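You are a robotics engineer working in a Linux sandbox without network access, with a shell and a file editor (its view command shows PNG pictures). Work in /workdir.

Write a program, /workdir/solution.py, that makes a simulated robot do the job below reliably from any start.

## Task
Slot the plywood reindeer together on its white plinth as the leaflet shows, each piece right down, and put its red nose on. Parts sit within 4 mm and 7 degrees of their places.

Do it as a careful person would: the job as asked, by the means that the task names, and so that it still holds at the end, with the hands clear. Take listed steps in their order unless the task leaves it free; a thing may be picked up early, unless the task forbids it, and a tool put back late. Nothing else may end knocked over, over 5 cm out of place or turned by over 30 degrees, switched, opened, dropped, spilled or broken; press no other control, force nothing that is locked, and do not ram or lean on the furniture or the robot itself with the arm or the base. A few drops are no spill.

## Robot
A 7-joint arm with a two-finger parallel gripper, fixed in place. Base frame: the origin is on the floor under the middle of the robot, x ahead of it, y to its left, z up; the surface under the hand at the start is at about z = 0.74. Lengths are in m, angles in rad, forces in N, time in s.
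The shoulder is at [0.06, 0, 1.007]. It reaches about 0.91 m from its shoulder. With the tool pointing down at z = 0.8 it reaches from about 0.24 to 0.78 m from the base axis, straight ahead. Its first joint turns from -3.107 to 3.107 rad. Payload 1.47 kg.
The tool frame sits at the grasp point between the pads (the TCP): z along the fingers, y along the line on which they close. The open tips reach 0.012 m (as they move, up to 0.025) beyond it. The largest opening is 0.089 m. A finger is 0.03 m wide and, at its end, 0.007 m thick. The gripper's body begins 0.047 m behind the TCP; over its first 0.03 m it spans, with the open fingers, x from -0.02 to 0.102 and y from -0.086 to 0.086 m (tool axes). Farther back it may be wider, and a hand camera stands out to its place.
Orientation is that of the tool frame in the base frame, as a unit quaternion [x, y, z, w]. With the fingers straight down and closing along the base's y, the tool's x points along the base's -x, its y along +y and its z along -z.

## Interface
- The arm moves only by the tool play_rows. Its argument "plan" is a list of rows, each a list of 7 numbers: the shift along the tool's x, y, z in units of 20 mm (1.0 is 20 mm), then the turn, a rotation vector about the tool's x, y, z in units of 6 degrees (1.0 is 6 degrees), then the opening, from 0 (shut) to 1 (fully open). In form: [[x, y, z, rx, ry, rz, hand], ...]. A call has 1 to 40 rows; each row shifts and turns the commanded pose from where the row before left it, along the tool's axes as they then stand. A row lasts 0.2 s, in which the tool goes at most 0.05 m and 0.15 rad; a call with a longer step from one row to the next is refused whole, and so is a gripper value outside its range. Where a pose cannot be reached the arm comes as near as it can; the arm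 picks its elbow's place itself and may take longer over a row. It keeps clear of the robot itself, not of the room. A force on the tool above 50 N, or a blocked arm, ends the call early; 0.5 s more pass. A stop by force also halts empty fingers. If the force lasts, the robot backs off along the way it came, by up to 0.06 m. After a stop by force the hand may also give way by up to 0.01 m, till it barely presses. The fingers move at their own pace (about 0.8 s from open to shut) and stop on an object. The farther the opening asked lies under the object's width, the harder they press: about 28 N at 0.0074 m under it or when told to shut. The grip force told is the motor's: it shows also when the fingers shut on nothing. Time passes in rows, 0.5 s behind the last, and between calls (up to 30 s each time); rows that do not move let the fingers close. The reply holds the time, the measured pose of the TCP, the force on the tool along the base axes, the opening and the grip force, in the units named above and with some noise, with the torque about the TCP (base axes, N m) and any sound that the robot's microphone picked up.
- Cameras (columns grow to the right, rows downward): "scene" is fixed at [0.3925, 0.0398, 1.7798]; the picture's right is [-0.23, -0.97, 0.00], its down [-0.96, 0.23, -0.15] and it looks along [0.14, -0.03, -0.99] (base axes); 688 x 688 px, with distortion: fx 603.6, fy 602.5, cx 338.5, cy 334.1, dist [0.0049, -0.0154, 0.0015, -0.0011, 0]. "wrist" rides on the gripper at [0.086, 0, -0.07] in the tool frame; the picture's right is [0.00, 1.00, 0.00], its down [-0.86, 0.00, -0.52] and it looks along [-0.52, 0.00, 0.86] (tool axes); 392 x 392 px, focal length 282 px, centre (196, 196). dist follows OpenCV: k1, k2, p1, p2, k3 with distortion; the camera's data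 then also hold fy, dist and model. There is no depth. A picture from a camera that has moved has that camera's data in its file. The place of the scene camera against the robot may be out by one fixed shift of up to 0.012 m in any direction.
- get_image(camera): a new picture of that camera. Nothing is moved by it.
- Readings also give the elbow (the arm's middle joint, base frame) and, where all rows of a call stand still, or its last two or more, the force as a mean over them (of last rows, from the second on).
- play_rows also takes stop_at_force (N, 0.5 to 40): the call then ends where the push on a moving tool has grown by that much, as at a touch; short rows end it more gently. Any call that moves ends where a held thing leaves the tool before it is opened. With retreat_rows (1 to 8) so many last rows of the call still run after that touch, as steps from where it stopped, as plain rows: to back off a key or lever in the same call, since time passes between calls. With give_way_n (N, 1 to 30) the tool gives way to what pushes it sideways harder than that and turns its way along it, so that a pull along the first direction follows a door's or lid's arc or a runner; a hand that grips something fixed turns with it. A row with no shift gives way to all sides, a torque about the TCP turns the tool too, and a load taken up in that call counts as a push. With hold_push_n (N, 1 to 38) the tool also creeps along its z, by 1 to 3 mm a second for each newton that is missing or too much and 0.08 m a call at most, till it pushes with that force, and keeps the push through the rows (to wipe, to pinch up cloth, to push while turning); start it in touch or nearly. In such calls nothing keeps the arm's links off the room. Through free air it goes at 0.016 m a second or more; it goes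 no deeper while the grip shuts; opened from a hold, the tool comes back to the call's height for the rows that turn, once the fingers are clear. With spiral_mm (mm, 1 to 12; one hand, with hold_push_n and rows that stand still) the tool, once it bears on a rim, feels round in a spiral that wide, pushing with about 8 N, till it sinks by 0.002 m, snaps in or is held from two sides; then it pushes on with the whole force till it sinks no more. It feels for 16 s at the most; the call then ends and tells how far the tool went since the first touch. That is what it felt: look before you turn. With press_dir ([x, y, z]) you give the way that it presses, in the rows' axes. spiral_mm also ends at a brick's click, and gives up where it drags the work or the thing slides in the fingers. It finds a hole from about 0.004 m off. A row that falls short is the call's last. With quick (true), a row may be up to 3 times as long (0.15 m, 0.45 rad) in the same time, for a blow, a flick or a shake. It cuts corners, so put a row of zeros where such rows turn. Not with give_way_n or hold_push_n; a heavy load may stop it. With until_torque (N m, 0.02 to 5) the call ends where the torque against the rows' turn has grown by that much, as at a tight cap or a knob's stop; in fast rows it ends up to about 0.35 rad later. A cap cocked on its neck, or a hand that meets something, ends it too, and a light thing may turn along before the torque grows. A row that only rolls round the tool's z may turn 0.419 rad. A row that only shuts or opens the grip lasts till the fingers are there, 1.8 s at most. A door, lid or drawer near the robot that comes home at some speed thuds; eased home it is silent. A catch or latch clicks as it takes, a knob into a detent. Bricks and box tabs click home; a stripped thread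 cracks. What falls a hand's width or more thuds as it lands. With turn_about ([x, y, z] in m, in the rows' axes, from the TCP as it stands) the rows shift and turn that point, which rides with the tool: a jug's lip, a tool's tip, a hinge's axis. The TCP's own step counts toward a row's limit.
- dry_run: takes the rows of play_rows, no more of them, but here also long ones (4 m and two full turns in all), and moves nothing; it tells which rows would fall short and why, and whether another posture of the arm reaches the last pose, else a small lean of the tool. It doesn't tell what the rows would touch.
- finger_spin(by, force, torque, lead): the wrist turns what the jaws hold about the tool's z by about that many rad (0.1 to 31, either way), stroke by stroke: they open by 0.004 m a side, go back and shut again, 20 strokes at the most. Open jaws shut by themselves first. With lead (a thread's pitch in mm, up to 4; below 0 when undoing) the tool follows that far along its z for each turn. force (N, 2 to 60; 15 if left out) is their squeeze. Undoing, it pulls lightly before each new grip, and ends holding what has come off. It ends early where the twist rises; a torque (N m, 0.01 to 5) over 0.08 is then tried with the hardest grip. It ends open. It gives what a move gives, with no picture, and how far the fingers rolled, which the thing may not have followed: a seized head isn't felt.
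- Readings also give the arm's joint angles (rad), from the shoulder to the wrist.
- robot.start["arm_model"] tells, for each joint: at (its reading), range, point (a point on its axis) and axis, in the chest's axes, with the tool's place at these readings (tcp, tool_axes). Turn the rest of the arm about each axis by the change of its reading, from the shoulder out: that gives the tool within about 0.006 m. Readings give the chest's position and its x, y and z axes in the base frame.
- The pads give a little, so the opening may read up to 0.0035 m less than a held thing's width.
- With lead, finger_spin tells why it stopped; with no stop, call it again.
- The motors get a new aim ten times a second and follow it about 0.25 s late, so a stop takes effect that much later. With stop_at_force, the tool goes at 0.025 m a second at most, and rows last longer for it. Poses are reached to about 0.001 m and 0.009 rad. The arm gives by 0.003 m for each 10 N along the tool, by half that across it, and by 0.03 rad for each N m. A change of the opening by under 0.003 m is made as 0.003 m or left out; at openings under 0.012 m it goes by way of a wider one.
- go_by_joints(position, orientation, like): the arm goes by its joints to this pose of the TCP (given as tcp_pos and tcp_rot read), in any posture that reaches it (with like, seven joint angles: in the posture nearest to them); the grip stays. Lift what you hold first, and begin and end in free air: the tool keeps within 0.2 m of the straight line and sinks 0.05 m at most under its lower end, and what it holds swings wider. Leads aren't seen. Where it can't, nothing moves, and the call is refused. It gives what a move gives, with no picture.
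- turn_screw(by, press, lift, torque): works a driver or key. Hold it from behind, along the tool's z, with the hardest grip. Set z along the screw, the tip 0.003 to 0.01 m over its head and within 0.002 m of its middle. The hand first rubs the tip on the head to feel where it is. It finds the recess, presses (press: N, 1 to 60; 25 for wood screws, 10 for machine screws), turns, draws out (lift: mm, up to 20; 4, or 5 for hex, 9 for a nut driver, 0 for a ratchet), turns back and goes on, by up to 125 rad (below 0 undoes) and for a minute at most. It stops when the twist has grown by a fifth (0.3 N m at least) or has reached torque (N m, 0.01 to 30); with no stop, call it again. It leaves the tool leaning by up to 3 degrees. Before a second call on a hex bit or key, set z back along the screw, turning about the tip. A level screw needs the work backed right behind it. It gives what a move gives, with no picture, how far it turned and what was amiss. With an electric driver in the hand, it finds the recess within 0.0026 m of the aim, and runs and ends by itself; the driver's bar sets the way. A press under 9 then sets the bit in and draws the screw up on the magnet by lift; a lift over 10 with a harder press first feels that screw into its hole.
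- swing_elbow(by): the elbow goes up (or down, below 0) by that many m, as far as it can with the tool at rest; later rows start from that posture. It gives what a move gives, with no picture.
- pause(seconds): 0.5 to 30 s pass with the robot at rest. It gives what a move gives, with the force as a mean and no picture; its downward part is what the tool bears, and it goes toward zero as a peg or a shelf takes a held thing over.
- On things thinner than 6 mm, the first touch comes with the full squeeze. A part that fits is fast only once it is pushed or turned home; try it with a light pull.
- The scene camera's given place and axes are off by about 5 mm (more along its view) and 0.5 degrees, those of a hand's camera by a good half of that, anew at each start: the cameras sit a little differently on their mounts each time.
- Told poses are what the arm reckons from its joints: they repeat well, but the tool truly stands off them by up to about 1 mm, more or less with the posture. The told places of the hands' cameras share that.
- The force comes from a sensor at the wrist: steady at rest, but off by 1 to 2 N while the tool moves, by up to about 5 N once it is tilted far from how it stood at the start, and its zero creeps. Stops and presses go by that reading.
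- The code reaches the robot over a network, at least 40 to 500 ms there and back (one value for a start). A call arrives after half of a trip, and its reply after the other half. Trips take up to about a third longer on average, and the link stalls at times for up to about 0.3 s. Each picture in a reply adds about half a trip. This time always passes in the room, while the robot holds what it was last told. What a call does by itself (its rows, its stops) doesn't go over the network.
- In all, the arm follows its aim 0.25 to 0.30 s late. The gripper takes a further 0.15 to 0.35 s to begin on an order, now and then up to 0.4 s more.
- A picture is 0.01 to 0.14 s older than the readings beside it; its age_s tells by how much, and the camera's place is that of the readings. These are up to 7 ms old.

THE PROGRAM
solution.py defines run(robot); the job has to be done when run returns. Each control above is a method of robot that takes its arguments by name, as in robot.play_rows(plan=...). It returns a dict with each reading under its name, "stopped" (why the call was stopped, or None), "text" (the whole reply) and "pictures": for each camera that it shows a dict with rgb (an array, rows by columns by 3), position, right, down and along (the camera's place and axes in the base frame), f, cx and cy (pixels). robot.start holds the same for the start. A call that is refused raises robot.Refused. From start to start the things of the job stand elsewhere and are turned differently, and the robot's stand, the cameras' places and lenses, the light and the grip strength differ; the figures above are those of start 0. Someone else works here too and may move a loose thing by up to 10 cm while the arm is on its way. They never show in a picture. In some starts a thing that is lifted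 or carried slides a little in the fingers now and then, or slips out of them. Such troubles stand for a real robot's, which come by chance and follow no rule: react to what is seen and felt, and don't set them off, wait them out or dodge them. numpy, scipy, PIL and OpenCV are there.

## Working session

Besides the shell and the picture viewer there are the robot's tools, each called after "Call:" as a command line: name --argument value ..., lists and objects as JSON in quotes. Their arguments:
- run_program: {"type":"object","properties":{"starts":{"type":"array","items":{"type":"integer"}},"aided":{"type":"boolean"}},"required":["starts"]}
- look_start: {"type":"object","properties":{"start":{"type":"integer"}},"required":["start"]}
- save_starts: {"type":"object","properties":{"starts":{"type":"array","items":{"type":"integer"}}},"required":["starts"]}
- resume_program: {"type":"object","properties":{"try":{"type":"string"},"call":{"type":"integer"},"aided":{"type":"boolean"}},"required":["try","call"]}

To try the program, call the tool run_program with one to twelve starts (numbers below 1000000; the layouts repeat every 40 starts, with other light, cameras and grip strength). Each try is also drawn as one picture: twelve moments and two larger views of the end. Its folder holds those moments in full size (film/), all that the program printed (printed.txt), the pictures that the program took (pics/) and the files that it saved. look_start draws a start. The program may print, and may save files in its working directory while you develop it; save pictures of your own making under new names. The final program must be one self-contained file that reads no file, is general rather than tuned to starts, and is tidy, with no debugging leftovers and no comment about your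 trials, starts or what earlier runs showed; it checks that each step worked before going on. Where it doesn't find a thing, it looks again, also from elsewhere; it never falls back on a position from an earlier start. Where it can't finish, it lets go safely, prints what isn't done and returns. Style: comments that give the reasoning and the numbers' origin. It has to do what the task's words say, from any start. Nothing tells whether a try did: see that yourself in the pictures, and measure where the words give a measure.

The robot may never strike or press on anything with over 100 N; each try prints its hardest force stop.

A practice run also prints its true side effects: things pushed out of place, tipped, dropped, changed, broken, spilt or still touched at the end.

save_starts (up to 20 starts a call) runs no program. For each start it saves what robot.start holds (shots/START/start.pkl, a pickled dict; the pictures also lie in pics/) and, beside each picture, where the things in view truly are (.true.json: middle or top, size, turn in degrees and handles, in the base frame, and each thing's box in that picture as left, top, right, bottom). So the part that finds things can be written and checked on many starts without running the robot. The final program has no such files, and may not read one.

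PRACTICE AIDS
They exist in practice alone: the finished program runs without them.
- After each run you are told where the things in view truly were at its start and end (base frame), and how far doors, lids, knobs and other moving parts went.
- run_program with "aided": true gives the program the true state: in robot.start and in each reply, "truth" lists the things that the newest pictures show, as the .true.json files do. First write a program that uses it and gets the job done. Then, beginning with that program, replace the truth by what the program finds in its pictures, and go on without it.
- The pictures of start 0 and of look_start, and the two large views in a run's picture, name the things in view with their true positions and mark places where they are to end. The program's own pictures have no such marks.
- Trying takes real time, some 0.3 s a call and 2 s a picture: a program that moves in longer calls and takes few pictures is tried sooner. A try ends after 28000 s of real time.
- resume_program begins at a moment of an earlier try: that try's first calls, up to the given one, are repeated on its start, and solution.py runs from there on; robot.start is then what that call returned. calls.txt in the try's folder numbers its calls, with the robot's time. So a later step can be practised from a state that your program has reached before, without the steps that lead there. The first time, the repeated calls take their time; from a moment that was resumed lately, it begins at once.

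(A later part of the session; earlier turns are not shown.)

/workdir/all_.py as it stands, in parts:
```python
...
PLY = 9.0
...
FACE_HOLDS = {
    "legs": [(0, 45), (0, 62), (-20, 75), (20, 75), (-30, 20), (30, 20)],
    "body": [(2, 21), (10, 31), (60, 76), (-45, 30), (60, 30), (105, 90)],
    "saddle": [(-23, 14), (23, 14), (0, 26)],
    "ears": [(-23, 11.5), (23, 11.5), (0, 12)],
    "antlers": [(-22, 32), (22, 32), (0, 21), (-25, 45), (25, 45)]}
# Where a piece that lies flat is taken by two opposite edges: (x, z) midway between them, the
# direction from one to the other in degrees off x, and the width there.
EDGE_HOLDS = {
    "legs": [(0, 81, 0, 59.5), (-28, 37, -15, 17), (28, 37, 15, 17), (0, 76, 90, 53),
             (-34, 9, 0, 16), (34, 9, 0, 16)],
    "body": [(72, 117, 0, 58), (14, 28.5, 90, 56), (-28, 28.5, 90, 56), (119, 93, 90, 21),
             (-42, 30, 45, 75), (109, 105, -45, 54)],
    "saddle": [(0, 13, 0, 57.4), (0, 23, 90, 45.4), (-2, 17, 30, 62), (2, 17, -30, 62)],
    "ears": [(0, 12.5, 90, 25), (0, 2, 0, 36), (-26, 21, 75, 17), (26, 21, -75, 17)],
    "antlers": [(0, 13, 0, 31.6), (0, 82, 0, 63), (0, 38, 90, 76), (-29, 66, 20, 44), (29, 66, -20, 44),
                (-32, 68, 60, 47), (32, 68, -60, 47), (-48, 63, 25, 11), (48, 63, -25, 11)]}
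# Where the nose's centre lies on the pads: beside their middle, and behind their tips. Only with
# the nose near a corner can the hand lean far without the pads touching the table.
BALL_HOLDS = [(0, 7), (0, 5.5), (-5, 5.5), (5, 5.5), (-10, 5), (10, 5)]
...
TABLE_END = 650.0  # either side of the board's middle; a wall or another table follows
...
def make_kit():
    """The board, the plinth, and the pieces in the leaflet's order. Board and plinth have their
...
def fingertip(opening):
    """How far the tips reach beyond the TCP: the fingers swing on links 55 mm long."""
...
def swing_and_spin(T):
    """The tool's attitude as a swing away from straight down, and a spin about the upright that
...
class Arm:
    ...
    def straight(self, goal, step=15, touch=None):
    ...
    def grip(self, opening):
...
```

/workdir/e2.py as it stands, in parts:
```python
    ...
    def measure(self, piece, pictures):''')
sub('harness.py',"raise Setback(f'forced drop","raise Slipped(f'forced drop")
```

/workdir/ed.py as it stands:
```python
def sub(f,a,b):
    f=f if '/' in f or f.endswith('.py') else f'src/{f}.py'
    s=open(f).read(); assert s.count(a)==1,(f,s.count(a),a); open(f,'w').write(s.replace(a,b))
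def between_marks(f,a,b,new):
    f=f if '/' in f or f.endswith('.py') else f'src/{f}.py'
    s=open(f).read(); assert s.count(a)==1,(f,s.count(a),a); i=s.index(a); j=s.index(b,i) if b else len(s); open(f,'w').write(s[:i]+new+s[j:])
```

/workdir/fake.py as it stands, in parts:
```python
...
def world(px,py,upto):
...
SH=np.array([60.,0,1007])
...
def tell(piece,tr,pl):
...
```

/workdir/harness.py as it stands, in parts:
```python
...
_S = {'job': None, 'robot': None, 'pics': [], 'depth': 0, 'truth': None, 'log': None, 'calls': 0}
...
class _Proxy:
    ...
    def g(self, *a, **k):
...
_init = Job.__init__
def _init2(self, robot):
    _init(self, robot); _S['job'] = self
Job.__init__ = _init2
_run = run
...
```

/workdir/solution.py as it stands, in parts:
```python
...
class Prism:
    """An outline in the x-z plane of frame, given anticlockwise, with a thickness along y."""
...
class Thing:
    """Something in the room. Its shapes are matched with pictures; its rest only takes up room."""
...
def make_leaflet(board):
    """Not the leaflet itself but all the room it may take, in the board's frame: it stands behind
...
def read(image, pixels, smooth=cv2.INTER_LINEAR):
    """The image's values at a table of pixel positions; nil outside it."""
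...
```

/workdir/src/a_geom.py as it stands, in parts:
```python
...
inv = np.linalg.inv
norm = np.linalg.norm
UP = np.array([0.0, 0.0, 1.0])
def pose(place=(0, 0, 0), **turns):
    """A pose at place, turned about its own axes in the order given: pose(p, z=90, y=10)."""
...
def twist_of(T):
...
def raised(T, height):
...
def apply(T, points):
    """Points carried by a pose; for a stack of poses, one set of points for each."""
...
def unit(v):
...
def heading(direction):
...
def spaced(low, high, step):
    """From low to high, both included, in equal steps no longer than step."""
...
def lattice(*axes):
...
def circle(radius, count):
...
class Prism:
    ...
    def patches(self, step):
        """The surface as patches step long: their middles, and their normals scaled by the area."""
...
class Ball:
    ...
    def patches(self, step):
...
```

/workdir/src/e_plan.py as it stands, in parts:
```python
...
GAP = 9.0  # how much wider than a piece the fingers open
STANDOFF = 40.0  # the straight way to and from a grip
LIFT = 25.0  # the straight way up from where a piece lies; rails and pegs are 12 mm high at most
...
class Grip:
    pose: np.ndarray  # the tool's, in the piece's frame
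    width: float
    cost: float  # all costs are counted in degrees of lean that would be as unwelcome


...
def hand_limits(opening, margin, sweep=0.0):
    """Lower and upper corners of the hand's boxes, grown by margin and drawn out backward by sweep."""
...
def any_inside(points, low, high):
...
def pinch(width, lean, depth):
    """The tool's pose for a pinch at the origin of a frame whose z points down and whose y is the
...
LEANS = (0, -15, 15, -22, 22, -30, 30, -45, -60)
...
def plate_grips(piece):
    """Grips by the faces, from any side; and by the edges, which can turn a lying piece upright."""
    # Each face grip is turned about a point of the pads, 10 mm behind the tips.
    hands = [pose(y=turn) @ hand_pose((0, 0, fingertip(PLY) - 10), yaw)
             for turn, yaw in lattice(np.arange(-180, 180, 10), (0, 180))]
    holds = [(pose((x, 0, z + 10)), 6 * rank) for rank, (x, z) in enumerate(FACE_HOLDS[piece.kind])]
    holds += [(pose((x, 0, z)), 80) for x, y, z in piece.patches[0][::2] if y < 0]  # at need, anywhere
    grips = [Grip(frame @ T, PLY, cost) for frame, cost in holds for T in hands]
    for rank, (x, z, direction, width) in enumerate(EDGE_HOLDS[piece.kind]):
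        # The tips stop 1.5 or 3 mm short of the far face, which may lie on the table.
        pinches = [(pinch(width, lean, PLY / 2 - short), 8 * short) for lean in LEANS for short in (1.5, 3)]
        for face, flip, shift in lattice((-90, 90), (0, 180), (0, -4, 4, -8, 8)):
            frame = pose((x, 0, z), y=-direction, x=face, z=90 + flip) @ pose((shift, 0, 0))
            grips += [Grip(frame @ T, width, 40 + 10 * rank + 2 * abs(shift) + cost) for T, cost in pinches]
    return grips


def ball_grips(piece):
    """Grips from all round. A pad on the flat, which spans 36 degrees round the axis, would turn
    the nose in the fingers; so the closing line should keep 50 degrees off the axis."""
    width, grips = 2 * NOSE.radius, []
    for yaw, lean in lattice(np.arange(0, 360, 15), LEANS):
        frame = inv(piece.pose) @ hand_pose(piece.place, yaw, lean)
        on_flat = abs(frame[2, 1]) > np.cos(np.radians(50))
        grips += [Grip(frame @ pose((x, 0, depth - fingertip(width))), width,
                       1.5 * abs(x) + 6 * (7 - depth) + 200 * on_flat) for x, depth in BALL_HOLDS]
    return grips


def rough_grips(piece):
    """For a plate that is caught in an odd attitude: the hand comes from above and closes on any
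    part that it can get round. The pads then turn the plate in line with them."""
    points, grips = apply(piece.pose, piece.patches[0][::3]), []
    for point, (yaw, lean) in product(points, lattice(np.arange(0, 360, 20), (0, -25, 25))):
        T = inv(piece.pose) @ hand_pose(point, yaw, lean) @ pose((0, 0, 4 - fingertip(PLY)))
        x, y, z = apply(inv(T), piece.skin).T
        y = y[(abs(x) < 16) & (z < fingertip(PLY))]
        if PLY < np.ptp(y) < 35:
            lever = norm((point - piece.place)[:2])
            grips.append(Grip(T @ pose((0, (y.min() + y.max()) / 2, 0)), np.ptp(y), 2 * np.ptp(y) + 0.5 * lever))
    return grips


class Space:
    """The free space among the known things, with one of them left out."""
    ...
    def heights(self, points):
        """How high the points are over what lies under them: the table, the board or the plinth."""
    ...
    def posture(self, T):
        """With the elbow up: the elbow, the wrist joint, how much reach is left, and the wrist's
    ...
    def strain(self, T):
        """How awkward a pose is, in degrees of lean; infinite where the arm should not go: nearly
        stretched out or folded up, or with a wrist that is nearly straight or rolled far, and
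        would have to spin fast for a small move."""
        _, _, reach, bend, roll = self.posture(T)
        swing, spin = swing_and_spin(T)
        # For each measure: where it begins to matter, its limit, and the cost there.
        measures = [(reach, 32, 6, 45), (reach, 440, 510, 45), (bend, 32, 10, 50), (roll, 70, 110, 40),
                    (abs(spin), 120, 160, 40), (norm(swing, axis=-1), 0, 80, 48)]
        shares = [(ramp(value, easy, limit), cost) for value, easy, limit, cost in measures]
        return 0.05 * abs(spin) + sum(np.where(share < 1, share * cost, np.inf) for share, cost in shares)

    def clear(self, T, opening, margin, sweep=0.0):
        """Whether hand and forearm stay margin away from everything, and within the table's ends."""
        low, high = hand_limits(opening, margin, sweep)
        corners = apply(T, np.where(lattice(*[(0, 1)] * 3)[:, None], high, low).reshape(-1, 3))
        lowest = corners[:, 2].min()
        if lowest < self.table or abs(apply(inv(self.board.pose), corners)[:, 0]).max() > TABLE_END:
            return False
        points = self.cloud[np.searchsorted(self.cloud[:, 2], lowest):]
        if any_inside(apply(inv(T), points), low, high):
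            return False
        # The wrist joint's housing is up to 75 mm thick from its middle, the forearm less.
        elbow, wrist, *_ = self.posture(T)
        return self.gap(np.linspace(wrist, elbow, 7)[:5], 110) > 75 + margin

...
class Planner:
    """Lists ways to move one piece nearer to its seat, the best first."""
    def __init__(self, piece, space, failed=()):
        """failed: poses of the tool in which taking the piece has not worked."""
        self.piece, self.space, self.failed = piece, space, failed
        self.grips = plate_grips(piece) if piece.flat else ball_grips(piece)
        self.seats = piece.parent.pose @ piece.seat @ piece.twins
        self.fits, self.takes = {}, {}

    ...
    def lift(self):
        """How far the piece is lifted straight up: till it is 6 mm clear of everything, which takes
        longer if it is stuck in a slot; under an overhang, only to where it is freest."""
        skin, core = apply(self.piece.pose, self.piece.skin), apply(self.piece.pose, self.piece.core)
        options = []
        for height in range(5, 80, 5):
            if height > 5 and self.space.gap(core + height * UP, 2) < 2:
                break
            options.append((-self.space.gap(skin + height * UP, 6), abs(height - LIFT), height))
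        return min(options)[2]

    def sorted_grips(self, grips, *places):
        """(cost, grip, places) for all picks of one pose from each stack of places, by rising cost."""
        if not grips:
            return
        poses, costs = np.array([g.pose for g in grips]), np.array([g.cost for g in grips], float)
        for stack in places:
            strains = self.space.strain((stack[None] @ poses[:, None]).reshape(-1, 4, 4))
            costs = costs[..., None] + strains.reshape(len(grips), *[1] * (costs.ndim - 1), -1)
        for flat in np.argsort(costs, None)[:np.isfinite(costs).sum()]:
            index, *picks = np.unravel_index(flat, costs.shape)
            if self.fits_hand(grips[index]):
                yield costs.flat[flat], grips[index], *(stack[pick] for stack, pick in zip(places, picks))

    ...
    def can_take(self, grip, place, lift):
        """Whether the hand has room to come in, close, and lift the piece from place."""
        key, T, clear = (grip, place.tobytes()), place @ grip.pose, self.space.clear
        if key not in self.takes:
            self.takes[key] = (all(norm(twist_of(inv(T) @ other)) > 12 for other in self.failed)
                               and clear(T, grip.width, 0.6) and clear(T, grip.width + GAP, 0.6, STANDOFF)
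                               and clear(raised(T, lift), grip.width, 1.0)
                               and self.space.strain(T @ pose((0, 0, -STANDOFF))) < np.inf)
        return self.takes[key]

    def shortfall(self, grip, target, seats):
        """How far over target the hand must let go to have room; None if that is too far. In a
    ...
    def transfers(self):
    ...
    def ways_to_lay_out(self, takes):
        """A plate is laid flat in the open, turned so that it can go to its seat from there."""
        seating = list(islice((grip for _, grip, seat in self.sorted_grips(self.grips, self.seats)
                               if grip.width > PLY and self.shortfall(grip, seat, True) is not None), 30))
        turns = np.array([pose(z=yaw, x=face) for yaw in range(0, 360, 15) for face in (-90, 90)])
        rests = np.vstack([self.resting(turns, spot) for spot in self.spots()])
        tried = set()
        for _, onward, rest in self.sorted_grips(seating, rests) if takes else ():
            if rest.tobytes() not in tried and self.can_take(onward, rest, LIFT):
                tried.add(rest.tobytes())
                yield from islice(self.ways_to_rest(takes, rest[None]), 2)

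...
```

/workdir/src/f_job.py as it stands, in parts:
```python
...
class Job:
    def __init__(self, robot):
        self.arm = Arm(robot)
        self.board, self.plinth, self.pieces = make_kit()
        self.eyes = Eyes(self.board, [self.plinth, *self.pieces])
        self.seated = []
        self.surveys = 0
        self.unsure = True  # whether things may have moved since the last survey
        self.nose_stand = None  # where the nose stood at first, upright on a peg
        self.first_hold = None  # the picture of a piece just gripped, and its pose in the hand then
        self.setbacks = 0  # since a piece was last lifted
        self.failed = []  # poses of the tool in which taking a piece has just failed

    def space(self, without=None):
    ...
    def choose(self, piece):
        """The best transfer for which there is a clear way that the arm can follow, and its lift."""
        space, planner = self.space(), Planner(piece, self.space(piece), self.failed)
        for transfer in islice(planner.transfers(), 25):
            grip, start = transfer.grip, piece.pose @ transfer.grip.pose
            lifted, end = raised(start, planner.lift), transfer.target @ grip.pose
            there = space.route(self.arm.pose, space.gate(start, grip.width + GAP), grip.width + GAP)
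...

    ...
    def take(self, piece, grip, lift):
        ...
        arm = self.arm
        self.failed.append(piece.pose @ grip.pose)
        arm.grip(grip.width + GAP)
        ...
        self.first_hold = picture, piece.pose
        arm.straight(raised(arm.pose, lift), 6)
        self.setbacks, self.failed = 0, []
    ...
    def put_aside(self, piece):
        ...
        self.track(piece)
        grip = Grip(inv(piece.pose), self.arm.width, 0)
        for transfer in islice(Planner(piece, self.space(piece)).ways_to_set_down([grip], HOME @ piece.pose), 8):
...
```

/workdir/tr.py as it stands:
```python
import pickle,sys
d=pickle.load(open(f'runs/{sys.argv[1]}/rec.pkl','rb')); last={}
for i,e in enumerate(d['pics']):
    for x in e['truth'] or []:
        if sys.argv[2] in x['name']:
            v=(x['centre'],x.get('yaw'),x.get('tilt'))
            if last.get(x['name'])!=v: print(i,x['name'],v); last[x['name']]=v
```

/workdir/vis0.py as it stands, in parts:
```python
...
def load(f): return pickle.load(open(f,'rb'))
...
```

```bash
cd /workdir && cat > e4.py <<'EOF'
from ed import *
between_marks('e_plan','        """How far the piece is lifted straight up','    def sorted_grips','''        """The shift that gets the piece 6 mm clear of everything, or as clear as can be: straight
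        up, which is a long way if it is stuck in a slot, or else aslant from under an overhang."""
        skin, core = apply(self.piece.pose, self.piece.skin), apply(self.piece.pose, self.piece.core)
        options = []
        for way in unit(np.vstack([UP, circle(0.6, 12) + UP, circle(3, 12) + UP])):
            for length in range(5, 80, 5):
                if length > 5 and self.space.gap(core + length * way, 2) < 2:
                    break
                options.append((-self.space.gap(skin + length * way, 6), abs(length - LIFT), length * way))
            gap, _, shift = min(options, key=lambda option: option[:2])
            if gap == -6:
                break
        return shift

''')
sub('e_plan',"clear(raised(T, lift), grip.width, 1.0)","clear(pose(lift) @ T, grip.width, 1.0)")
sub('e_plan',"self.can_take(onward, rest, LIFT)","self.can_take(onward, rest, LIFT * UP)")
sub('f_job',"lifted, end = raised(start, planner.lift),","lifted, end = pose(planner.lift) @ start,")
sub('f_job',"arm.straight(raised(arm.pose, lift), 6)","arm.straight(pose(lift) @ arm.pose, 6)")
EOF
python3 e4.py && python3 t24.py 030_start1 ears; grep -n "take(ears" runs/030_start1/log.txt | head; grep -n "look_round" runs/030_start1/log.txt | head -12
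```

```text
True [ 570.81 -247.87  782.11] 139.25225914371853
lift [ -0.   -30.87  51.45]
rest w20.947907602607486 c52 tip[-20.   3.  14.] | tcp[ 577. -267.  803.] spin-55 lean0^ to123 (141, 47, 0) -> tcp[ 420. -199.  786.] spin-10 lean0^ to-170 (312, 30, 0) short 0.0 tilt139 2.7
rest w17.163342164525027 c41 tip[-5.  1.  6.] | tcp[ 578. -265.  812.] spin-75 lean25v to80 (99, 66, 24) -> tcp[ 419. -183.  795.] spin14 lean25v to170 (212, 64, 6) short 0.0 tilt139 2.7
rest w17.163342164525027 c41 tip[-5.  1.  6.] | tcp[ 578. -265.  812.] spin-75 lean25v to80 (99, 66, 24) -> tcp[ 419. -197.  795.] spin-30 lean25v to125 (211, 63, 9) short 0.0 tilt139 2.7
rest w20.947907602607486 c52 tip[-20.   3.  14.] | tcp[ 577. -267.  803.] spin-55 lean0^ to123 (141, 47, 0) -> tcp[ 421. -184.  786.] spin34 lean0^ to-133 (318, 29, 0) short 0.0 tilt139 2.7
takes 67 1140 2.6987428665161133
rest w20.947907602607486 c52 tip[-20.   3.  14.] | tcp[ 577. -267.  803.] spin-55 lean0^ to123 (141, 47, 0) -> tcp[ 420. -199.  786.] spin-10 lean0^ to-170 (312, 30, 0) short 0.0 tilt139 5.462612152099609
284: 646.7 c367 take(ears, grip(w9 c0 tip[-23.    0.   11.5] z[  0.   0. -10.]), 25)
1:   0.0 c0   look_round()
93: 202.6 c110 look_round()
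151: 339.8 c188 look_round()
205: 463.3 c260 look_round()
234: 536.1 c304 look_round()
296: 673.4 c382 look_round()
314: 726.0 c413 look_round()
332: 777.6 c444 look_round()
350: 826.7 c475 look_round()
368: 878.7 c506 look_round()
386: 928.0 c537 look_round()
404: 977.0 c568 look_round()
```

```bash
cd /workdir && sed -n '378,384p' runs/030_start1/calls.txt | cut -c1-150; sed -n '290,297p' runs/030_start1/log.txt | cut -c1-150
cat > mk.py <<'EOF'
import sys,pickle,base64
PARTS=['a_geom','b_kit','c_vision','d_arm','e_plan','f_job']
s=''.join(open(f'/workdir/src/{p}.py').read() for p in PARTS)
for extra in sys.argv[1:]:
    if extra.endswith('.py'): s+=open(extra).read()
    elif '@' in extra:
        run,call=extra.split('@'); d=pickle.load(open(f'/workdir/runs/{run}/rec.pkl','rb'))
        st=next(e['state'] for e in d['pics'] if e['call']>int(call))
        import numpy as np
        def plain(x):
            if isinstance(x,np.ndarray): return x.tolist()
            if isinstance(x,dict): return {k:plain(v) for k,v in x.items()}
            if isinstance(x,(list,tuple)): return [plain(v) for v in x]
            return x.item() if isinstance(x,np.generic) else x
        s+='\n_RESUME = %r\n'%(plain(dict(st,shoulder=d['shoulder'],call=int(call))),)
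    else: s+='\n_DROP = dict(%s)\n'%extra
compile(s,'solution.py','exec'); open('/workdir/solution.py','w').write(s)
EOF
python3 - <<'EOF'
from ed import *
sub('harness.py','''    _init(self, robot); _S['job'] = self
''','''    st = globals().get('_RESUME')
    if st:
        robot.start.setdefault('arm_model', {'point': [[0, 0, 0]] * 2}); robot.start.setdefault('chest position', [0, 0, 0])
    _init(self, robot); _S['job'] = self
    if st:
        j = self; j.arm.shoulder = np.array(st['shoulder']); j.arm.opening = j.arm.width; _S['calls'] = st['call']
        j.eyes.things += [make_leaflet(j.board), Thing('racks', 'board', [], [Prism(o, t, np.array(f)) for o, t, f in st['racks']])]
        for t in [j.board, *j.eyes.things]:
            T, t.held = st['things'][t.name]; t.pose = None if T is None else np.array(T)
        for t in j.eyes.things[-2:]: t.pose = j.board.pose
        j.eyes.mount = np.array(st['mount']); j.eyes.white = np.array(st['white']); j.seated = [p for p in j.pieces if p.name in st['seated']]
        j.nose_stand = apply(j.plinth.pose, [225, 105, -9]) if 0 else np.array(j.plinth.pose[:3, 3]) + [105, -225, -9.3]
''')
EOF
python3 mk.py 030_start1@382 harness.py
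```

```text
378 666.8 s play_rows
379 668.3 s pause
380 669.7 s play_rows
381 671.1 s play_rows
382 673.4 s play_rows
383 674.8 s play_rows
384 676.3 s go_by_joints
 661.7 c377  fit ears [#93] 0.98 moved[-0.  -0.  -0.1 -0.  -0.1  0. ]
 661.7 c377 track(ears) -> #93  slid[-0.  -0.  -0.1] [-0.  -0.1  0. ] ears*: [ 567.  -360.4  789.9] yaw-179.2 tilt1.4 err[-0.  -0.4  0.9] T:yaw-89.0 t
 661.7 c378 !sound ['heard: thud']
 669.7 c380 grip(0) -> None  0.0
 669.7 c380 FORCED DROP ears 0.73 [ 602.5 -128.2 1024. ] spin12 lean0
 671.1 c381 grip(9.00) -> None  9.9
 673.4 c382 look_round()
 679.6 c386   grip(88.80) -> None  88.3
```

Call:
resume_program --try "030_start1" --call 382 --aided true

```text
start 1: the program ran to its end; ended at 1165 s after 278 calls; force stops 0; side effects: none; picture: runs/031_start1/film.png
truly, at the start (base frame, m): pair of reindeer legs middle [0.567, 0.285, 0.8], turned -90.0 degrees; pair of reindeer legs middle [0.567, 0.225, 0.8], turned -90.0 degrees; reindeer body middle [0.697, 0.212, 0.812], turned -90.0 degrees; reindeer saddle middle [0.567, -0.295, 0.772], turned -90.0 degrees; reindeer ears middle [0.567, -0.36, 0.764], turned -90.0 degrees; reindeer antlers middle [0.567, -0.23, 0.794], turned -90.0 degrees; reindeer nose middle [0.687, -0.265, 0.766], turned -90.0 degrees; reindeer plinth middle [0.582, -0.04, 0.762], turned -90.0 degrees
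truly, at the end (base frame, m): pair of reindeer legs middle [0.582, -0.085, 0.814], turned -90.0 degrees; pair of reindeer legs middle [0.581, 0.005, 0.814], turned -90.0 degrees; reindeer body middle [0.582, -0.063, 0.884], turned -90.0 degrees; reindeer saddle middle [0.581, -0.032, 0.865], turned 90.0 degrees; reindeer ears middle [0.412, -0.019, 0.744], turned 105.0 degrees; reindeer antlers middle [0.571, -0.23, 0.794], turned -90.0 degrees; reindeer nose middle [0.687, -0.265, 0.766], turned -90.0 degrees; reindeer plinth middle [0.582, -0.04, 0.762], turned -90.0 degrees; reindeer work board middle [0.637, -0.04, 0.752], turned -90.0 degrees; reindeer leaflet middle [0.894, -0.071, 0.873], turned -90.0 degrees
Setback: the fingers closed to 0 mm, not 36
Setback: the fingers closed to 0 mm, not 36
Setback: the fingers closed to 0 mm, not 36
Setback: the fingers closed to 0 mm, not 36
Setback: the fingers closed to 0 mm, not 36
Setback: the fingers closed to 0 mm, not 36
Not done. Not in place: ears, antlers, nose
```

```bash
cd /workdir && grep -v -E "  fit |grip\(|locate\(|is_seated|guarded False" runs/031_start1/log.txt | sed 's/  */ /g' | cut -c1-210 | sed -n '1,48p'; python3 tr.py 031_start1 ears
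```

```text
 673.4 c382 look_round()
 706.5 c406 survey() -> [#0 #1 #2 #3 #4 #5] 
 706.5 c406 search(ears, [#0 #1 #2 #3 #4 #5]) -> 0.90 (1.5s) ears: [ 571.2 -249. 783.9] yaw-85.9 tilt139.4 err[-0.8 -0. 0.9] T:yaw17.0 tilt138
 721.0 c412 look_at(ears, 2) -> [#6 #7] 
 721.0 c412 locate -> None ears: [ 572.2 -248.7 783.9] yaw-85.7 tilt139.3 err[0.2 0.3 0.9] T:yaw17.0 tilt138
 740.9 c422 take -> False 
 740.9 c422 put_aside(ears)
 747.9 c426 track(ears) -> #10 slid[ 2.7 -0. 12.1] [ 0. 10. 0.] ears*: [ 543.9 -0.9 1062.9] yaw-0.1 tilt172.2 err[ 1.9 0.1 -9.1] T:yaw90.0 tilt171
 747.9 c427 track(ears) -> #11 slid[ 2.4 -0. 12.8] [0. 9. 0.1] ears*: [ 543.7 -0.8 1062.2] yaw-0.2 tilt171.2 err[ 1.7 0.2 -9.8] T:yaw90.0 tilt171
 752.6 c430 track(ears) -> #12 slid[1.5 0. 1.9] [0. 6. 0.1] ears*: [401.8 -39.6 810.6] yaw-0.1 tilt169.4 err[0.8 0.4 0.6] T:yaw90.0 tilt173
 757.8 c432 release(ears, [404.1 -40.3 784.3] spin6 lean8)
 777.1 c441 look_at(ears, 2) -> [#13 #14] 
 777.1 c441 search(ears, [#13 #14]) -> 0.98 ears: [403.5 -39.7 756.3] yaw-179.1 tilt178.8 err[-0.5 0.3 1.3] T:yaw91.0 tilt180
 789.1 c447 look_at(ears, 2) -> [#15 #16] 
 789.1 c447 locate -> None (1.6s) ears: [403.8 -40. 756.5] yaw-179.0 tilt178.9 err[-0.2 0. 1.5] T:yaw91.0 tilt180
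 807.2 c455 take RAISED Setback('the fingers closed to 0 mm, not 36')
 811.2 c457 look_round()
 850.4 c481 survey() -> [#18 #19 #20 #21 #22 #23] 
 867.8 c487 look_at(ears, 2) -> [#24 #25] 
 867.8 c487 locate -> None ears: [403.7 -39.6 756.2] yaw-179.0 tilt178.6 err[-0.3 0.4 1.2] T:yaw91.0 tilt180
 885.1 c495 take RAISED Setback('the fingers closed to 0 mm, not 36')
 888.7 c497 look_round()
 925.5 c521 survey() -> [#27 #28 #29 #30 #31 #32] 
 925.5 c521 search(ears, [#27 #28 #29 #30 #31 #32]) -> 0.99 (1.3s) ears: [403.4 -58.5 746. ] yaw2.2 tilt90.1 err[-0.6 -0.5 2. ] T:yaw89.0 tilt90
 938.3 c527 look_at(ears, 2) -> [#33 #34] 
 938.3 c527 locate -> None ears: [404.3 -58.5 745.5] yaw2.1 tilt89.1 err[ 0.3 -0.5 1.5] T:yaw89.0 tilt90
 954.3 c535 take RAISED Setback('the fingers closed to 0 mm, not 36')
 958.0 c537 look_round()
 994.5 c561 survey() -> [#36 #37 #38 #39 #40 #41] 
 994.5 c561 search(ears, [#36 #37 #38 #39 #40 #41]) -> 0.99 (1.3s) ears: [401.7 -48.6 745.8] yaw179.0 tilt89.9 err[-1.3 0.4 1.8] T:yaw87.0 tilt90
1005.7 c567 look_at(ears, 2) -> [#42 #43] 
1005.7 c567 locate -> None ears: [402.6 -48.6 745.5] yaw179.3 tilt88.8 err[-0.4 0.4 1.5] T:yaw87.0 tilt90
1022.3 c575 take RAISED Setback('the fingers closed to 0 mm, not 36')
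1025.7 c577 look_round()
1061.0 c601 survey() -> [#45 #46 #47 #48 #49 #50] 
1070.8 c607 look_at(ears, 2) -> [#51 #52] 
1070.8 c607 locate -> None ears: [404.1 -41.1 745.4] yaw178.8 tilt88.9 err[ 0.1 -0.1 1.4] T:yaw86.0 tilt90
1087.5 c615 take RAISED Setback('the fingers closed to 0 mm, not 36')
1091.1 c617 look_round()
1127.3 c641 survey() -> [#54 #55 #56 #57 #58 #59] 
1137.0 c647 look_at(ears, 2) -> [#60 #61] 
1137.0 c647 locate -> None ears: [404.2 -32.5 745.1] yaw-177.0 tilt88.9 err[ 0.2 -0.5 1.1] T:yaw90.0 tilt90
1153.7 c655 take RAISED Setback('the fingers closed to 0 mm, not 36')
1157.1 c657 finish()
1164.5 c660 END cpu 22
0 reindeer ears ([0.572, -0.249, 0.783], 17.0, 138)
9 reindeer ears ([0.575, -0.248, 0.783], 10.0, 166)
10 reindeer ears ([0.542, -0.001, 1.072], 90.0, 171)
12 reindeer ears ([0.401, -0.04, 0.81], 90.0, 173)
13 reindeer ears ([0.404, -0.04, 0.755], 91.0, 180)
27 reindeer ears ([0.404, -0.058, 0.744], 89.0, 90)
36 reindeer ears ([0.403, -0.049, 0.744], 87.0, 90)
45 reindeer ears ([0.404, -0.041, 0.744], 86.0, 90)
54 reindeer ears ([0.404, -0.032, 0.744], 90.0, 90)
```

```bash
cd /workdir && cat > t25.py <<'EOF'
from dev import *
H={"legs":[(0,81,0,59),(28,37,15,17),(34,8,0,15.6),(0,76,90,53)],
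"body":[(14,28.5,90,56),(-28,28.5,90,56),(72,117,0,55),(60,71,-13,45),(-42,30,45,75),(-58,28.5,90,56)],
"saddle":[(0,13,0,57.4),(0,23,90,45.4),(12,23,90,45.4),(-2,17,29,62.6)],
"ears":[(0,12.5,90,25),(29,22,98,18.3),(0,2,0,36)],
"antlers":[(0,13,0,31.6),(0,78,0,61),(0,38,90,76),(28,64,-24,44),(31.7,68.6,-68,47),(45,60,-24,11)]}
b,p,pieces=make_kit()
for piece in pieces[1:6]:
    skin=piece.shapes[0].skin(0.7)
    for x,z,direction,width in H[piece.kind]:
        print(piece.kind,(x,z,direction,width),end='  ')
        for shift in (-8,-4,0,4,8):
            s=''
            for lean in (-60,-45,-30,-15,0,15,30,45,60):
                F=pose((x,0,z),y=-direction,x=90,z=90)@pose((shift,0,0))
                def contact(d,grow=0):
                    T=F@pose((d,0,0))@pinch(width,lean,2.2); X,Y,Z=apply(inv(T),skin).T
                    u=(abs(X)<15)&(Z<fingertip(width))&(abs(Y)<width/2+GAP/2)
                    if not u.any(): return 0,0
                    a=apply(inv(F),skin[u])[:,0]; Y=Y[u]; hi=a[Y>Y.max()-.3]; lo=a[Y<Y.min()+.3]
                    return np.ptp(Y),max(hi.min()-lo.max(),lo.min()-hi.max(),0)
                if any_inside(apply(inv(F@pinch(width,lean,2.2)),piece.skin),*hand_limits(width+GAP,1.0,STANDOFF)): s+='.'; continue
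                w,off=contact(0); drop=w-min(contact(-2)[0],contact(2)[0])
                s+='N' if abs(w-width)>4 else 'T' if drop>0.6 else 'R' if off>0.15*w else '+'
            print(s,end=' ')
        print()
EOF
python3 t25.py
```

```text
legs (0, 81, 0, 59)  TTTTNNTTT T+++TNT++ ++++TT+++ +++++T+++ +++++++++ 
legs (28, 37, 15, 17)  +++++++++ +++++++++ +++T+++++ +++.T++++ ++T..+++T 
legs (34, 8, 0, 15.6)  +++T+++++ +++TT++++ ++R.T+++R RTT..TRTT TT...TTT. 
legs (0, 76, 90, 53)  .TT...TTT TNN+..TNN NNN+++NNN NNT..+NNT TTT...TT. 
body (14, 28.5, 90, 56)  .++T..N+. ++++..+++ +++++N+++ +++++++++ +++++++++ 
body (-28, 28.5, 90, 56)  +++++++++ +++++++++ +++++++++ +++++++++ +++++++++ 
body (72, 117, 0, 55)  ......... ........N .TT...NTT TTTT..TTT TTTTTNTTT 
body (60, 71, -13, 45)  .TTR..NTT TRRR..TRR R++NRNR++ +++..R+++ +++..+++. 
body (-42, 30, 45, 75)  ......... .......++ .+++..+++ ++T+.N++T TTTT++TTT 
body (-58, 28.5, 90, 56)  ++T..+++T TTN...TT. ......... ......... ......... 
saddle (0, 13, 0, 57.4)  +++++++++ +++++++++ +++++++++ +++++++++ +++++++++ 
saddle (0, 23, 90, 45.4)  +++++++++ +++++++++ +++++++++ +++++++++ +++++++++ 
saddle (12, 23, 90, 45.4)  +++++++++ +++++++++ +++++++++ +++++++++ +++++++++ 
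saddle (-2, 17, 29, 62.6)  TT+++TTT+ +++++++++ +++++++++ +TT++++TT TTTT++TTT 
ears (0, 12.5, 90, 25)  T+++..T++ ++++T.+++ +++T+T+++ +++.T++++ ++T..+++T 
ears (29, 22, 98, 18.3)  T+++++T++ +++.+++++ +++..++++ ++...T++. ......... 
ears (0, 2, 0, 36)  NNT.TNNNT TTT..TTTT TTT..TTT. N........ ......... 
antlers (0, 13, 0, 31.6)  +++++++++ +++T+++++ +++.T++++ +++..++++ +TN..T+T. 
antlers (0, 78, 0, 61)  ......... ..T...NNT .TTT..TTT TTTT.NTTT TTTTTTTTT 
antlers (0, 38, 90, 76)  .+++.N+++ +TT+.N+TT TNT+++TNT TT+N.+TT+ +++N.+++. 
antlers (28, 64, -24, 44)  TT+++TTT+ +++++++++ .++++++++ .++++++++ +++++++++ 
antlers (31.7, 68.6, -68, 47)  +T++..+T+ ++++TN+++ +++++T+++ +++++++++ +TTT+++TT 
antlers (45, 60, -24, 11)  ......... ......... ......... ......... ......... 
```

```bash
cd /workdir && cat > e5.py <<'EOF'
from ed import *
between_marks('b_kit','# Where a piece that lies flat is taken','# Where the nose','''# Where a piece that lies flat is taken by two opposite edges: (x, z) midway between them, the
# direction from one to the other in degrees off x, the width there, and the play to either side.
# The edges are parallel, or a side faces a corner: from a taper the pads would squeeze it out.
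EDGE_HOLDS = {
    "legs": [(0, 82, 0, 59, 8), (-28, 37, -15, 17, 8), (28, 37, 15, 17, 8),
             (-34, 7, 0, 16, 0), (34, 7, 0, 16, 0)],
    "body": [(14, 28.5, 90, 56, 8), (-28, 28.5, 90, 56, 8), (61, 76, -13, 45, 4), (-42, 30, 45, 75, 0)],
    "saddle": [(0, 13, 0, 57.4, 8), (0, 23, 90, 45.4, 16), (-2, 17, 29, 62.6, 0), (2, 17, -29, 62.6, 0)],
    "ears": [(0, 12.5, 90, 25, 8), (-30, 22, 82, 18.3, 4), (30, 22, -82, 18.3, 4)],
    "antlers": [(0, 13, 0, 31.6, 8), (-28, 64, 24, 44, 4), (28, 64, -24, 44, 4),
                (-32, 68.6, 68, 47, 4), (32, 68.6, -68, 47, 4)]}
''')
sub('e_plan','''    cost: float  # all costs are counted in degrees of lean that would be as unwelcome
''','''    cost: float = 0  # all costs are counted in degrees of lean that would be as unwelcome
    hold: tuple = ()  # the same for grips that take the piece at the same place
''')
between_marks('e_plan','    holds = [(pose((x, 0, z + 10))','def ball_grips','''    holds = [(x, z + 10, 6 * rank) for rank, (x, z) in enumerate(FACE_HOLDS[piece.kind])]
    holds += [(x, z, 80) for x, y, z in piece.patches[0][::2] if y < 0]  # at need, anywhere
    grips = [Grip(pose((x, 0, z)) @ T, PLY, cost, (x, z)) for x, z, cost in holds for T in hands]
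    for rank, (x, z, direction, width, play) in enumerate(EDGE_HOLDS[piece.kind]):
        # The tips stop 1.5 or 3 mm short of the far face, which may lie on the table.
        pinches = [(pinch(width, lean, PLY / 2 - short), 8 * short) for lean in LEANS for short in (1.5, 3)]
        for face, flip, shift in lattice((-90, 90), (0, 180), spaced(-play, play, 4)):
            frame = pose((x, 0, z), y=-direction, x=face, z=90 + flip) @ pose((shift, 0, 0))
            grips += [Grip(frame @ T, width, 40 + 10 * rank + 2 * abs(shift) + cost, (x, z, direction))
                      for T, cost in pinches]
    return grips


''')
sub('e_plan','''        grips += [Grip(frame @ pose((x, 0, depth - fingertip(width))), width,
                       1.5 * abs(x) + 6 * (7 - depth) + 200 * on_flat) for x, depth in BALL_HOLDS]
''','''        for x, depth in BALL_HOLDS:
            cost = 1.5 * abs(x) + 6 * (7 - depth) + 200 * on_flat
            grips.append(Grip(frame @ pose((x, 0, depth - fingertip(width))), width, cost, (yaw % 180,)))
''')
sub('e_plan','''            lever = norm((point - piece.place)[:2])
            grips.append(Grip(T @ pose((0, (y.min() + y.max()) / 2, 0)), np.ptp(y), 2 * np.ptp(y) + 0.5 * lever))
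''','''            cost = 2 * np.ptp(y) + 0.5 * norm((point - piece.place)[:2])
            grips.append(Grip(T @ pose((0, (y.min() + y.max()) / 2, 0)), np.ptp(y), cost, (yaw % 180,)))
''')
sub('e_plan','"""failed: poses of the tool in which taking the piece has not worked."""','"""failed: holds at which taking the piece has not worked."""')
sub('e_plan','''(all(norm(twist_of(inv(T) @ other)) > 12 for other in self.failed)
                               and clear(T, grip.width, 0.6)''','''(grip.hold not in self.failed
                               and clear(T, grip.width, 0.6)''')
sub('f_job','# poses of the tool in which taking a piece has just failed','# holds at which taking a piece has just failed')
sub('f_job','self.failed.append(piece.pose @ grip.pose)','self.failed.append(grip.hold)')
sub('f_job','Grip(inv(piece.pose), self.arm.width, 0)','Grip(inv(piece.pose), self.arm.width)')
EOF
python3 e5.py && cat > t26.py <<'EOF'
# flat-lying pieces at random places: what does the planner offer?
from fake import *
rng=np.random.default_rng(int(sys.argv[1])); N=int(sys.argv[2])
from collections import Counter
for k in (0,2,3,4,5):
    c=Counter(); t0=time.time()
    for n in range(N):
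        px,py=[(582,-90),(582,10),(582,110),(632,60)][n%4]
        board,plinth,pieces,things=world(px,py,k); p=pieces[k]
        S=Space(board,plinth,[t for t in things[1:] if t is not p],SH)
        while True:
            xy=np.array([px,py])+rng.normal(size=2)*[130,200]+[-20,(150 if k<3 else -150)]
            T=pose((*xy,0),z=rng.uniform(0,360),x=rng.choice([-90,90]))@pose(-p.middle)
            pts=apply(T,p.skin); fl=pts[:,2]-S.heights(pts)
            if np.ptp(fl)>1 or not 200<xy[0]<800: continue
            p.pose=raised(T,fl.max()+4.5)
            if S.gap(apply(p.pose,p.core),3)>2.5: break
        pl=Planner(p,S); tr=next(pl.transfers(),None)
        kind='none' if tr is None else ('seat' if tr.seats else 'rest')+str(tr.grip.hold)
        c[kind]+=1
        if tr is None: print(p.name,'none at',p.place-[px,py,0],px,py,heading(p.pose[:3,0]))
    print(p.name,dict(c),round((time.time()-t0)/N,1))
EOF
python3 t26.py 0 24
```

```text
front legs none at [169.54 542.05 744.5 ] 582 110 30.245523689658533
front legs {'seat(0, 82, 0)': 17, 'none': 1, 'seat(-28, 37, -15)': 2, 'rest(0, 82, 0)': 3, 'seat(28, 37, 15)': 1} 0.3
body none at [ 54.5  626.72 744.5 ] 582 110 5.061270653608267
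body {'rest(14, 28.5, 90)': 16, 'rest(-42, 30, 45)': 1, 'rest(-28, 28.5, 90)': 3, 'rest(np.int64(100),)': 1, 'rest(61, 76, -13)': 1, 'seat(-42, 30, 45)': 1, 'none': 1} 2.3
saddle none at [ 11.1    7.64 779.5 ] 582 10 120.35248698826975
saddle none at [ -12.93 -735.62  744.5 ] 582 -90 -159.43048350289806
saddle {'rest(0, 23, 90)': 3, 'none': 2, 'seat(0, 13, 0)': 7, 'rest(0, 13, 0)': 7, 'rest(2, 17, -29)': 1, 'seat(-2, 17, 29)': 2, 'seat(2, 17, -29)': 2} 1.4
ears {'rest(0, 12.5, 90)': 21, 'rest(-30, 22, 82)': 2, 'rest(30, 22, -82)': 1} 0.9
antlers {'seat(32, 68.6, -68)': 2, 'seat(0, 13, 0)': 15, 'seat(28, 64, -24)': 4, 'seat(-28, 64, 24)': 3} 0.1
```

```bash
cd /workdir && sed -n '128,150p' runs/030_start0/log.txt | sed 's/  */ /g' | cut -c1-200; cat > t27.py <<'EOF'
from dev import *
for name in sys.argv[1:]:
    d=pickle.load(open(f'runs/{name}/rec.pkl','rb')); J=d['joints']; S=Space.__new__(Space); S.shoulder=d['shoulder']
    for e in d['pics']:
        T=e['tool']; sw,sp=swing_and_spin(T)
        if norm(sw)>72:
            row=J[J[:,0]<=e['call']][-1]; el,wr,reach,bend,roll=S.posture(T)
            print(name,e['call'],T[:3,3].round(),'lean %.0f spin %.0f to %.0f'%(norm(sw),sp,heading(T[:3,2])),'q',row[2:9],'elbow',(row[12:]*1000).round(),'model',el.round(),wr.round(),int(reach),int(bend),int(roll))
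EOF
python3 t27.py $(ls runs | grep -E "^0(2[4-9]|3)") 2>&1 | awk '{k=$1 $6 $8; if(!(k in s)){s[k]=1; print}}' | cut -c1-250; python3 - <<'EOF'
import pickle,numpy as np
np.set_printoptions(precision=2,suppress=True,linewidth=170)
J=pickle.load(open('/workdir/runs/030_start0/rec.pkl','rb'))['joints']
print(J[(J[:,0]>170)&(J[:,0]<190)])
EOF
```

```text
 272.7 c173 guarded False off [ 0.7 0.6 -0.2] [-0.1 1. 0.7]
 274.5 c174 grip(0) -> None 56.8
 274.5 c175 fit body [#42] 0.76 moved[-0.5 -0.4 0.6 0. -0.2 0.5]
 276.6 c177 fit body [#43] 0.86 moved[ 0. 0.1 -0.2 -0.1 -0. -0. ]
 276.6 c177 track(body) -> #43 slid[ 0. 0.1 -0.2] [-0.1 -0. -0. ] body*: [678.4 206.5 789.4] yaw-122.8 tilt84.6 err[-0.6 -0.5 0.4] T:yaw-123.0 tilt85
 283.9 c179 insert(body, <SEAT grip(w56 c82 tip[ 6.9 -6. 28.5] z[-5. 9. 0.]) to [557.2 -9.1 850.5] spin122 lean90>)
 286.3 c180 guarded False off [0.1 0.3 0.5] [ 0.4 -0.5 -1.1]
 286.3 c181 fit body [#44] 0.90 moved[ 0.5 0.1 -0.6 -0.1 -0.4 -0.5]
 286.3 c181 track(body) -> #44 slid[ 0.5 0.1 -0.6] [-0.1 -0.4 -0.5] body*: [581.9 -13.7 939. ] yaw-89.5 tilt0.3 err[-1.1 -0.7 -0. ] T:yaw-90.0 tilt0
 286.3 c181 fit plinth++ [#44] 0.94 moved[ 0.1 0.1 -1.5 0. -0. 0. ]
 288.1 c182 guarded False off [-0.2 0.1 -0. ] [ 0.5 -0.1 -1.1]
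 291.1 c183 guarded False off [-1.3 0.7 3.1] [ 0.2 -0.3 -1.2]
 291.1 c183 release(body, [581.6 9. 820.5] spin-99 lean180)
 292.3 c184 grip(65.80) -> None 66.4
 292.3 c185 !stopped stopped in row 3: the arm was blocked; the commanded pose is now the measured one [ 0.6 -0.2 -1.6]
 293.4 c185 release RAISED Setback('stopped in row 3: the arm was blocked; the commanded pose is now the measured one')
 293.4 c185 insert RAISED Setback('stopped in row 3: the arm was blocked; the commanded pose is now the measured one')
 293.4 c186 !stopped stopped in row 4: the arm was blocked; the commanded pose is now the measured one [ 0.6 0.1 -0.2]
 294.7 c186 look_round()
 307.8 c190 grip(88.80) -> None 88.8
 330.5 c210 survey() -> [#45 #46 #47 #48 #49 #50] 
 330.5 c210 fit plinth++ [#45 #46 #47 #48 #49 #50] 0.88 moved[-0. -0.2 1. -0. -0. -0.4]
 330.5 c210 fit body [#45 #46 #47 #48 #49 #50] 0.96 moved[-0.1 0.2 1.7 0.1 -0.1 -0.1]
Traceback (most recent call last):
  File "/workdir/t27.py", line 3, in <module>
    d=pickle.load(open(f'runs/{name}/rec.pkl','rb')); J=d['joints']; S=Space.__new__(Space); S.shoulder=d['shoulder']
                  ~~~~^^^^^^^^^^^^^^^^^^^^^^^^^^^^^
FileNotFoundError: [Errno 2] No such file or directory: 'runs/024_start4/rec.pkl'
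[[172.   269.9   -0.44   0.64   0.77   2.14   0.05   0.01  -0.96   0.63   0.21   0.82   0.26  -0.05   1.22]
 [173.   272.7   -0.31   0.74   0.67   2.04   0.04  -0.04  -0.95   0.65   0.23   0.79   0.29  -0.04   1.2 ]
 [174.   274.5   -0.31   0.74   0.67   2.05   0.04  -0.04  -0.95   0.65   0.23   0.79   0.29  -0.04   1.2 ]
 [176.   276.6   -0.34   0.68   0.7    2.06   0.05   0.01  -0.94   0.65   0.23   0.81   0.28  -0.04   1.21]
 [179.   283.9   -1.66   1.4    1.1    2.59  -1.03  -0.57  -2.35   0.56  -0.01   0.93   0.08  -0.3    1.03]
 [180.   286.3   -1.65   1.49   1.02   2.55  -1.09  -0.56  -2.39   0.56  -0.01   0.9    0.08  -0.3    1.01]
 [182.   288.1   -1.65   1.5    1.01   2.54  -1.11  -0.56  -2.39   0.56  -0.01   0.9    0.08  -0.3    1.  ]
 [183.   291.1   -1.66   1.61   0.95   2.48  -1.24  -0.51  -2.36   0.56  -0.01   0.87   0.08  -0.29   0.97]
 [184.   292.3   -1.66   1.61   0.95   2.48  -1.24  -0.51  -2.35   0.56  -0.01   0.87   0.08  -0.29   0.97]
 [185.   293.4   -1.69   1.62   0.95   2.49  -1.26  -0.48  -2.36   0.55  -0.01   0.87   0.07  -0.29   0.96]
 [186.   294.7   -1.78   1.63   0.93   2.51  -1.38  -0.44  -2.29   0.53  -0.02   0.87   0.04  -0.29   0.96]
 [187.   299.8   -1.97   1.26   1.66   2.72  -0.71  -0.32  -2.18   0.53  -0.02   1.1   -0.    -0.28   1.1 ]
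 [188.   304.9   -0.15   0.08   0.17   1.57  -0.02   1.49   0.01   0.56   0.     1.1    0.14  -0.     1.29]]
```

```bash
cd /workdir && cat > e6.py <<'EOF'
from ed import *
sub('e_plan','''(bend, 32, 10, 50), (roll, 70, 110, 40),
                    (abs(spin), 120, 160, 40), (norm(swing, axis=-1), 0, 80, 48)]''','''(bend, 35, 15, 50), (roll, 75, 120, 45),
                    (abs(spin), 120, 160, 40), (norm(swing, axis=-1), 0, 95, 57)]''')
sub('e_plan','''        if lowest < self.table or abs(apply(inv(self.board.pose), corners)[:, 0]).max() > TABLE_END:
            return False
''','''        # With the elbow out of place, the wrist joint may hang under a leaning hand.
        hanging = T[2, 3] - 247 * T[2, 2] - 76 * norm(T[:2, 2]) - 60
        aside = abs(apply(inv(self.board.pose), corners)[:, 0]).max()
        if min(lowest, hanging) < self.table or aside > TABLE_END:
            return False
''')
sub('t26.py',"kind='none' if tr is None else ('seat' if tr.seats else 'rest')+str(tr.grip.hold)","""kind='none' if tr is None else ('seat' if tr.seats else 'rest')+str(tr.grip.hold)+(f's{tr.short:.0f}' if tr.short else '')
        if tr and not tr.seats:
            p.pose=tr.target; t2=next(Planner(p,S).transfers(),None); kind='via '+(str(t2.grip.hold)+(f's{t2.short:.0f}' if t2.short else '') if t2 and t2.seats else 'NOWHERE')""")
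EOF
python3 e6.py; python3 t26.py 0 24
```

```text
front legs none at [169.54 542.05 744.5 ] 582 110 30.245523689658533
front legs {'seat(0, 82, 0)': 17, 'none': 1, 'seat(-28, 37, -15)': 2, 'via (0, 82, 0)': 3, 'seat(28, 37, 15)': 1} 0.2
body none at [ 54.5  626.72 744.5 ] 582 110 5.061270653608267
body {'via (-42, 30, 45)': 3, 'seat(14, 28.5, 90)s27': 3, 'via (14, 28.5, 90)s27': 5, 'via NOWHERE': 8, 'seat(-42, 30, 45)': 2, 'via (61, 76, -13)': 2, 'none': 1} 4.4
saddle none at [ 11.1    7.64 779.5 ] 582 10 120.35248698826975
saddle none at [ -12.93 -735.62  744.5 ] 582 -90 -159.43048350289806
saddle {'via (0, 13, 0)s6': 11, 'none': 2, 'seat(0, 13, 0)s21': 3, 'seat(0, 13, 0)s6': 4, 'seat(-2, 17, 29)s25': 1, 'seat(-2, 17, 29)s15': 1, 'seat(2, 17, -29)s15': 2} 1.8
ears {'seat(-30, 22, 82)': 12, 'seat(-30, 22, 82)s9': 3, 'seat(30, 22, -82)s9': 2, 'seat(30, 22, -82)': 6, 'via (-30, 22, 82)s9': 1} 0.2
antlers {'seat(28, 64, -24)': 3, 'seat(0, 13, 0)': 17, 'seat(-28, 64, 24)': 4} 0.1
```

```bash
cd /workdir && cat > t28.py <<'EOF'
from fake import *
for px,py in [(582,-90),(582,10),(582,110),(632,60)]:
  for face in (90,-90):
    board,plinth,pieces,things=world(px,py,2); p=pieces[2]
    S=Space(board,plinth,[t for t in things[1:] if t is not p],SH)
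    p.pose=pose((400,py+100,744.5),z=40,x=face)@pose(-p.middle)
    pl=Planner(p,S); t0=time.time()
    seating=[(g,s) for _,g,s in pl.sorted_grips([g for g in pl.grips if g.width>PLY],pl.seats) if pl.shortfall(g,s,True) is not None]
    from collections import Counter
    c=Counter((g.hold,int(np.sign(g.pose[1,2]))) for g,s in seating)
    tr=next(pl.transfers(),None)
    print(px,py,face,dict(c),[(g.hold[0],int(np.sign(g.pose[1,2]))) for g,s in seating[:30:5]]); print('   ',tr and tell(p,tr,pl),round(time.time()-t0,1))
EOF
python3 t28.py
```

```text
582 -90 90 {((-42, 30, 45), -1): 2, ((14, 28.5, 90), 1): 14} [(-42, -1), (14, 1), (14, 1), (14, 1)]
    SEAT w75 c82 tip[-35.  10.  23.] | tcp[336. -19. 763.] spin88 lean60^ to85 (333, 68, 50) -> tcp[600. -45. 854.] spin-8 lean52v to-129 (33, 106, 32) short 0.0 tilt0 0.6
582 -90 -90 {((-42, 30, 45), -1): 2, ((14, 28.5, 90), 1): 14} [(-42, -1), (14, 1), (14, 1), (14, 1)]
    SEAT w56 c52 tip[ 4. -5. 28.] | tcp[409. -14. 768.] spin42 lean30v to-140 (266, 58, 18) -> tcp[ 559. -104.  850.] spin-49 lean90^ to30 (291, 84, 111) short 27.22222222222222 tilt0 0.9
582 10 90 {((14, 28.5, 90), 1): 7} [(14, 1), (14, 1)]
    rest w56 c52 tip[ 7.  1. 29.] | tcp[377. 122. 766.] spin22 lean15v to-140 (321, 42, 6) -> tcp[414. 183. 766.] spin-74 lean15v to130 (303, 35, 25) short 0.0 tilt90 3.4
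582 10 -90 {((14, 28.5, 90), 1): 7} [(14, 1), (14, 1)]
    rest w56 c52 tip[ 7. -1. 28.] | tcp[407.  85. 766.] spin28 lean15v to-140 (305, 43, 8) -> tcp[ 412. -164.  766.] spin67 lean15v to-135 (306, 37, 22) short 0.0 tilt90 3.0
582 110 90 {((61, 76, -13), -1): 1, ((14, 28.5, 90), 1): 19, ((-42, 30, 45), 1): 2, ((-28, 28.5, 90), 1): 4} [(61, -1), (14, 1), (14, 1), (14, 1), (14, 1), (-28, 1)]
    rest w56 c52 tip[ 7.  1. 29.] | tcp[377. 222. 766.] spin10 lean15v to-140 (271, 46, 1) -> tcp[412. -16. 766.] spin-43 lean15v to135 (320, 40, 14) short 0.0 tilt90 5.2
582 110 -90 {((61, 76, -13), -1): 1, ((14, 28.5, 90), 1): 19, ((-42, 30, 45), 1): 2, ((-28, 28.5, 90), 1): 4} [(61, -1), (14, 1), (14, 1), (14, 1), (14, 1), (-28, 1)]
    rest w45 c72 tip[59. -1. 69.] | tcp[415. 252. 768.] spin86 lean15v to-63 (271, 36, 24) -> tcp[403. 366. 768.] spin-85 lean15v to137 (215, 38, 24) short 0.0 tilt90 5.4
632 60 90 {((14, 28.5, 90), 1): 7} [(14, 1), (14, 1)]
    rest w56 c52 tip[ 7.  1. 29.] | tcp[377. 172. 766.] spin16 lean15v to-140 (298, 44, 3) -> tcp[464. 233. 766.] spin-77 lean15v to130 (239, 39, 23) short 0.0 tilt90 3.3
632 60 -90 {((14, 28.5, 90), 1): 7} [(14, 1), (14, 1)]
    rest w56 c52 tip[ 7. -1. 28.] | tcp[407. 135. 766.] spin22 lean15v to-140 (288, 45, 6) -> tcp[476. 200. 766.] spin67 lean15v to-90 (229, 43, 18) short 0.0 tilt90 4.5
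```

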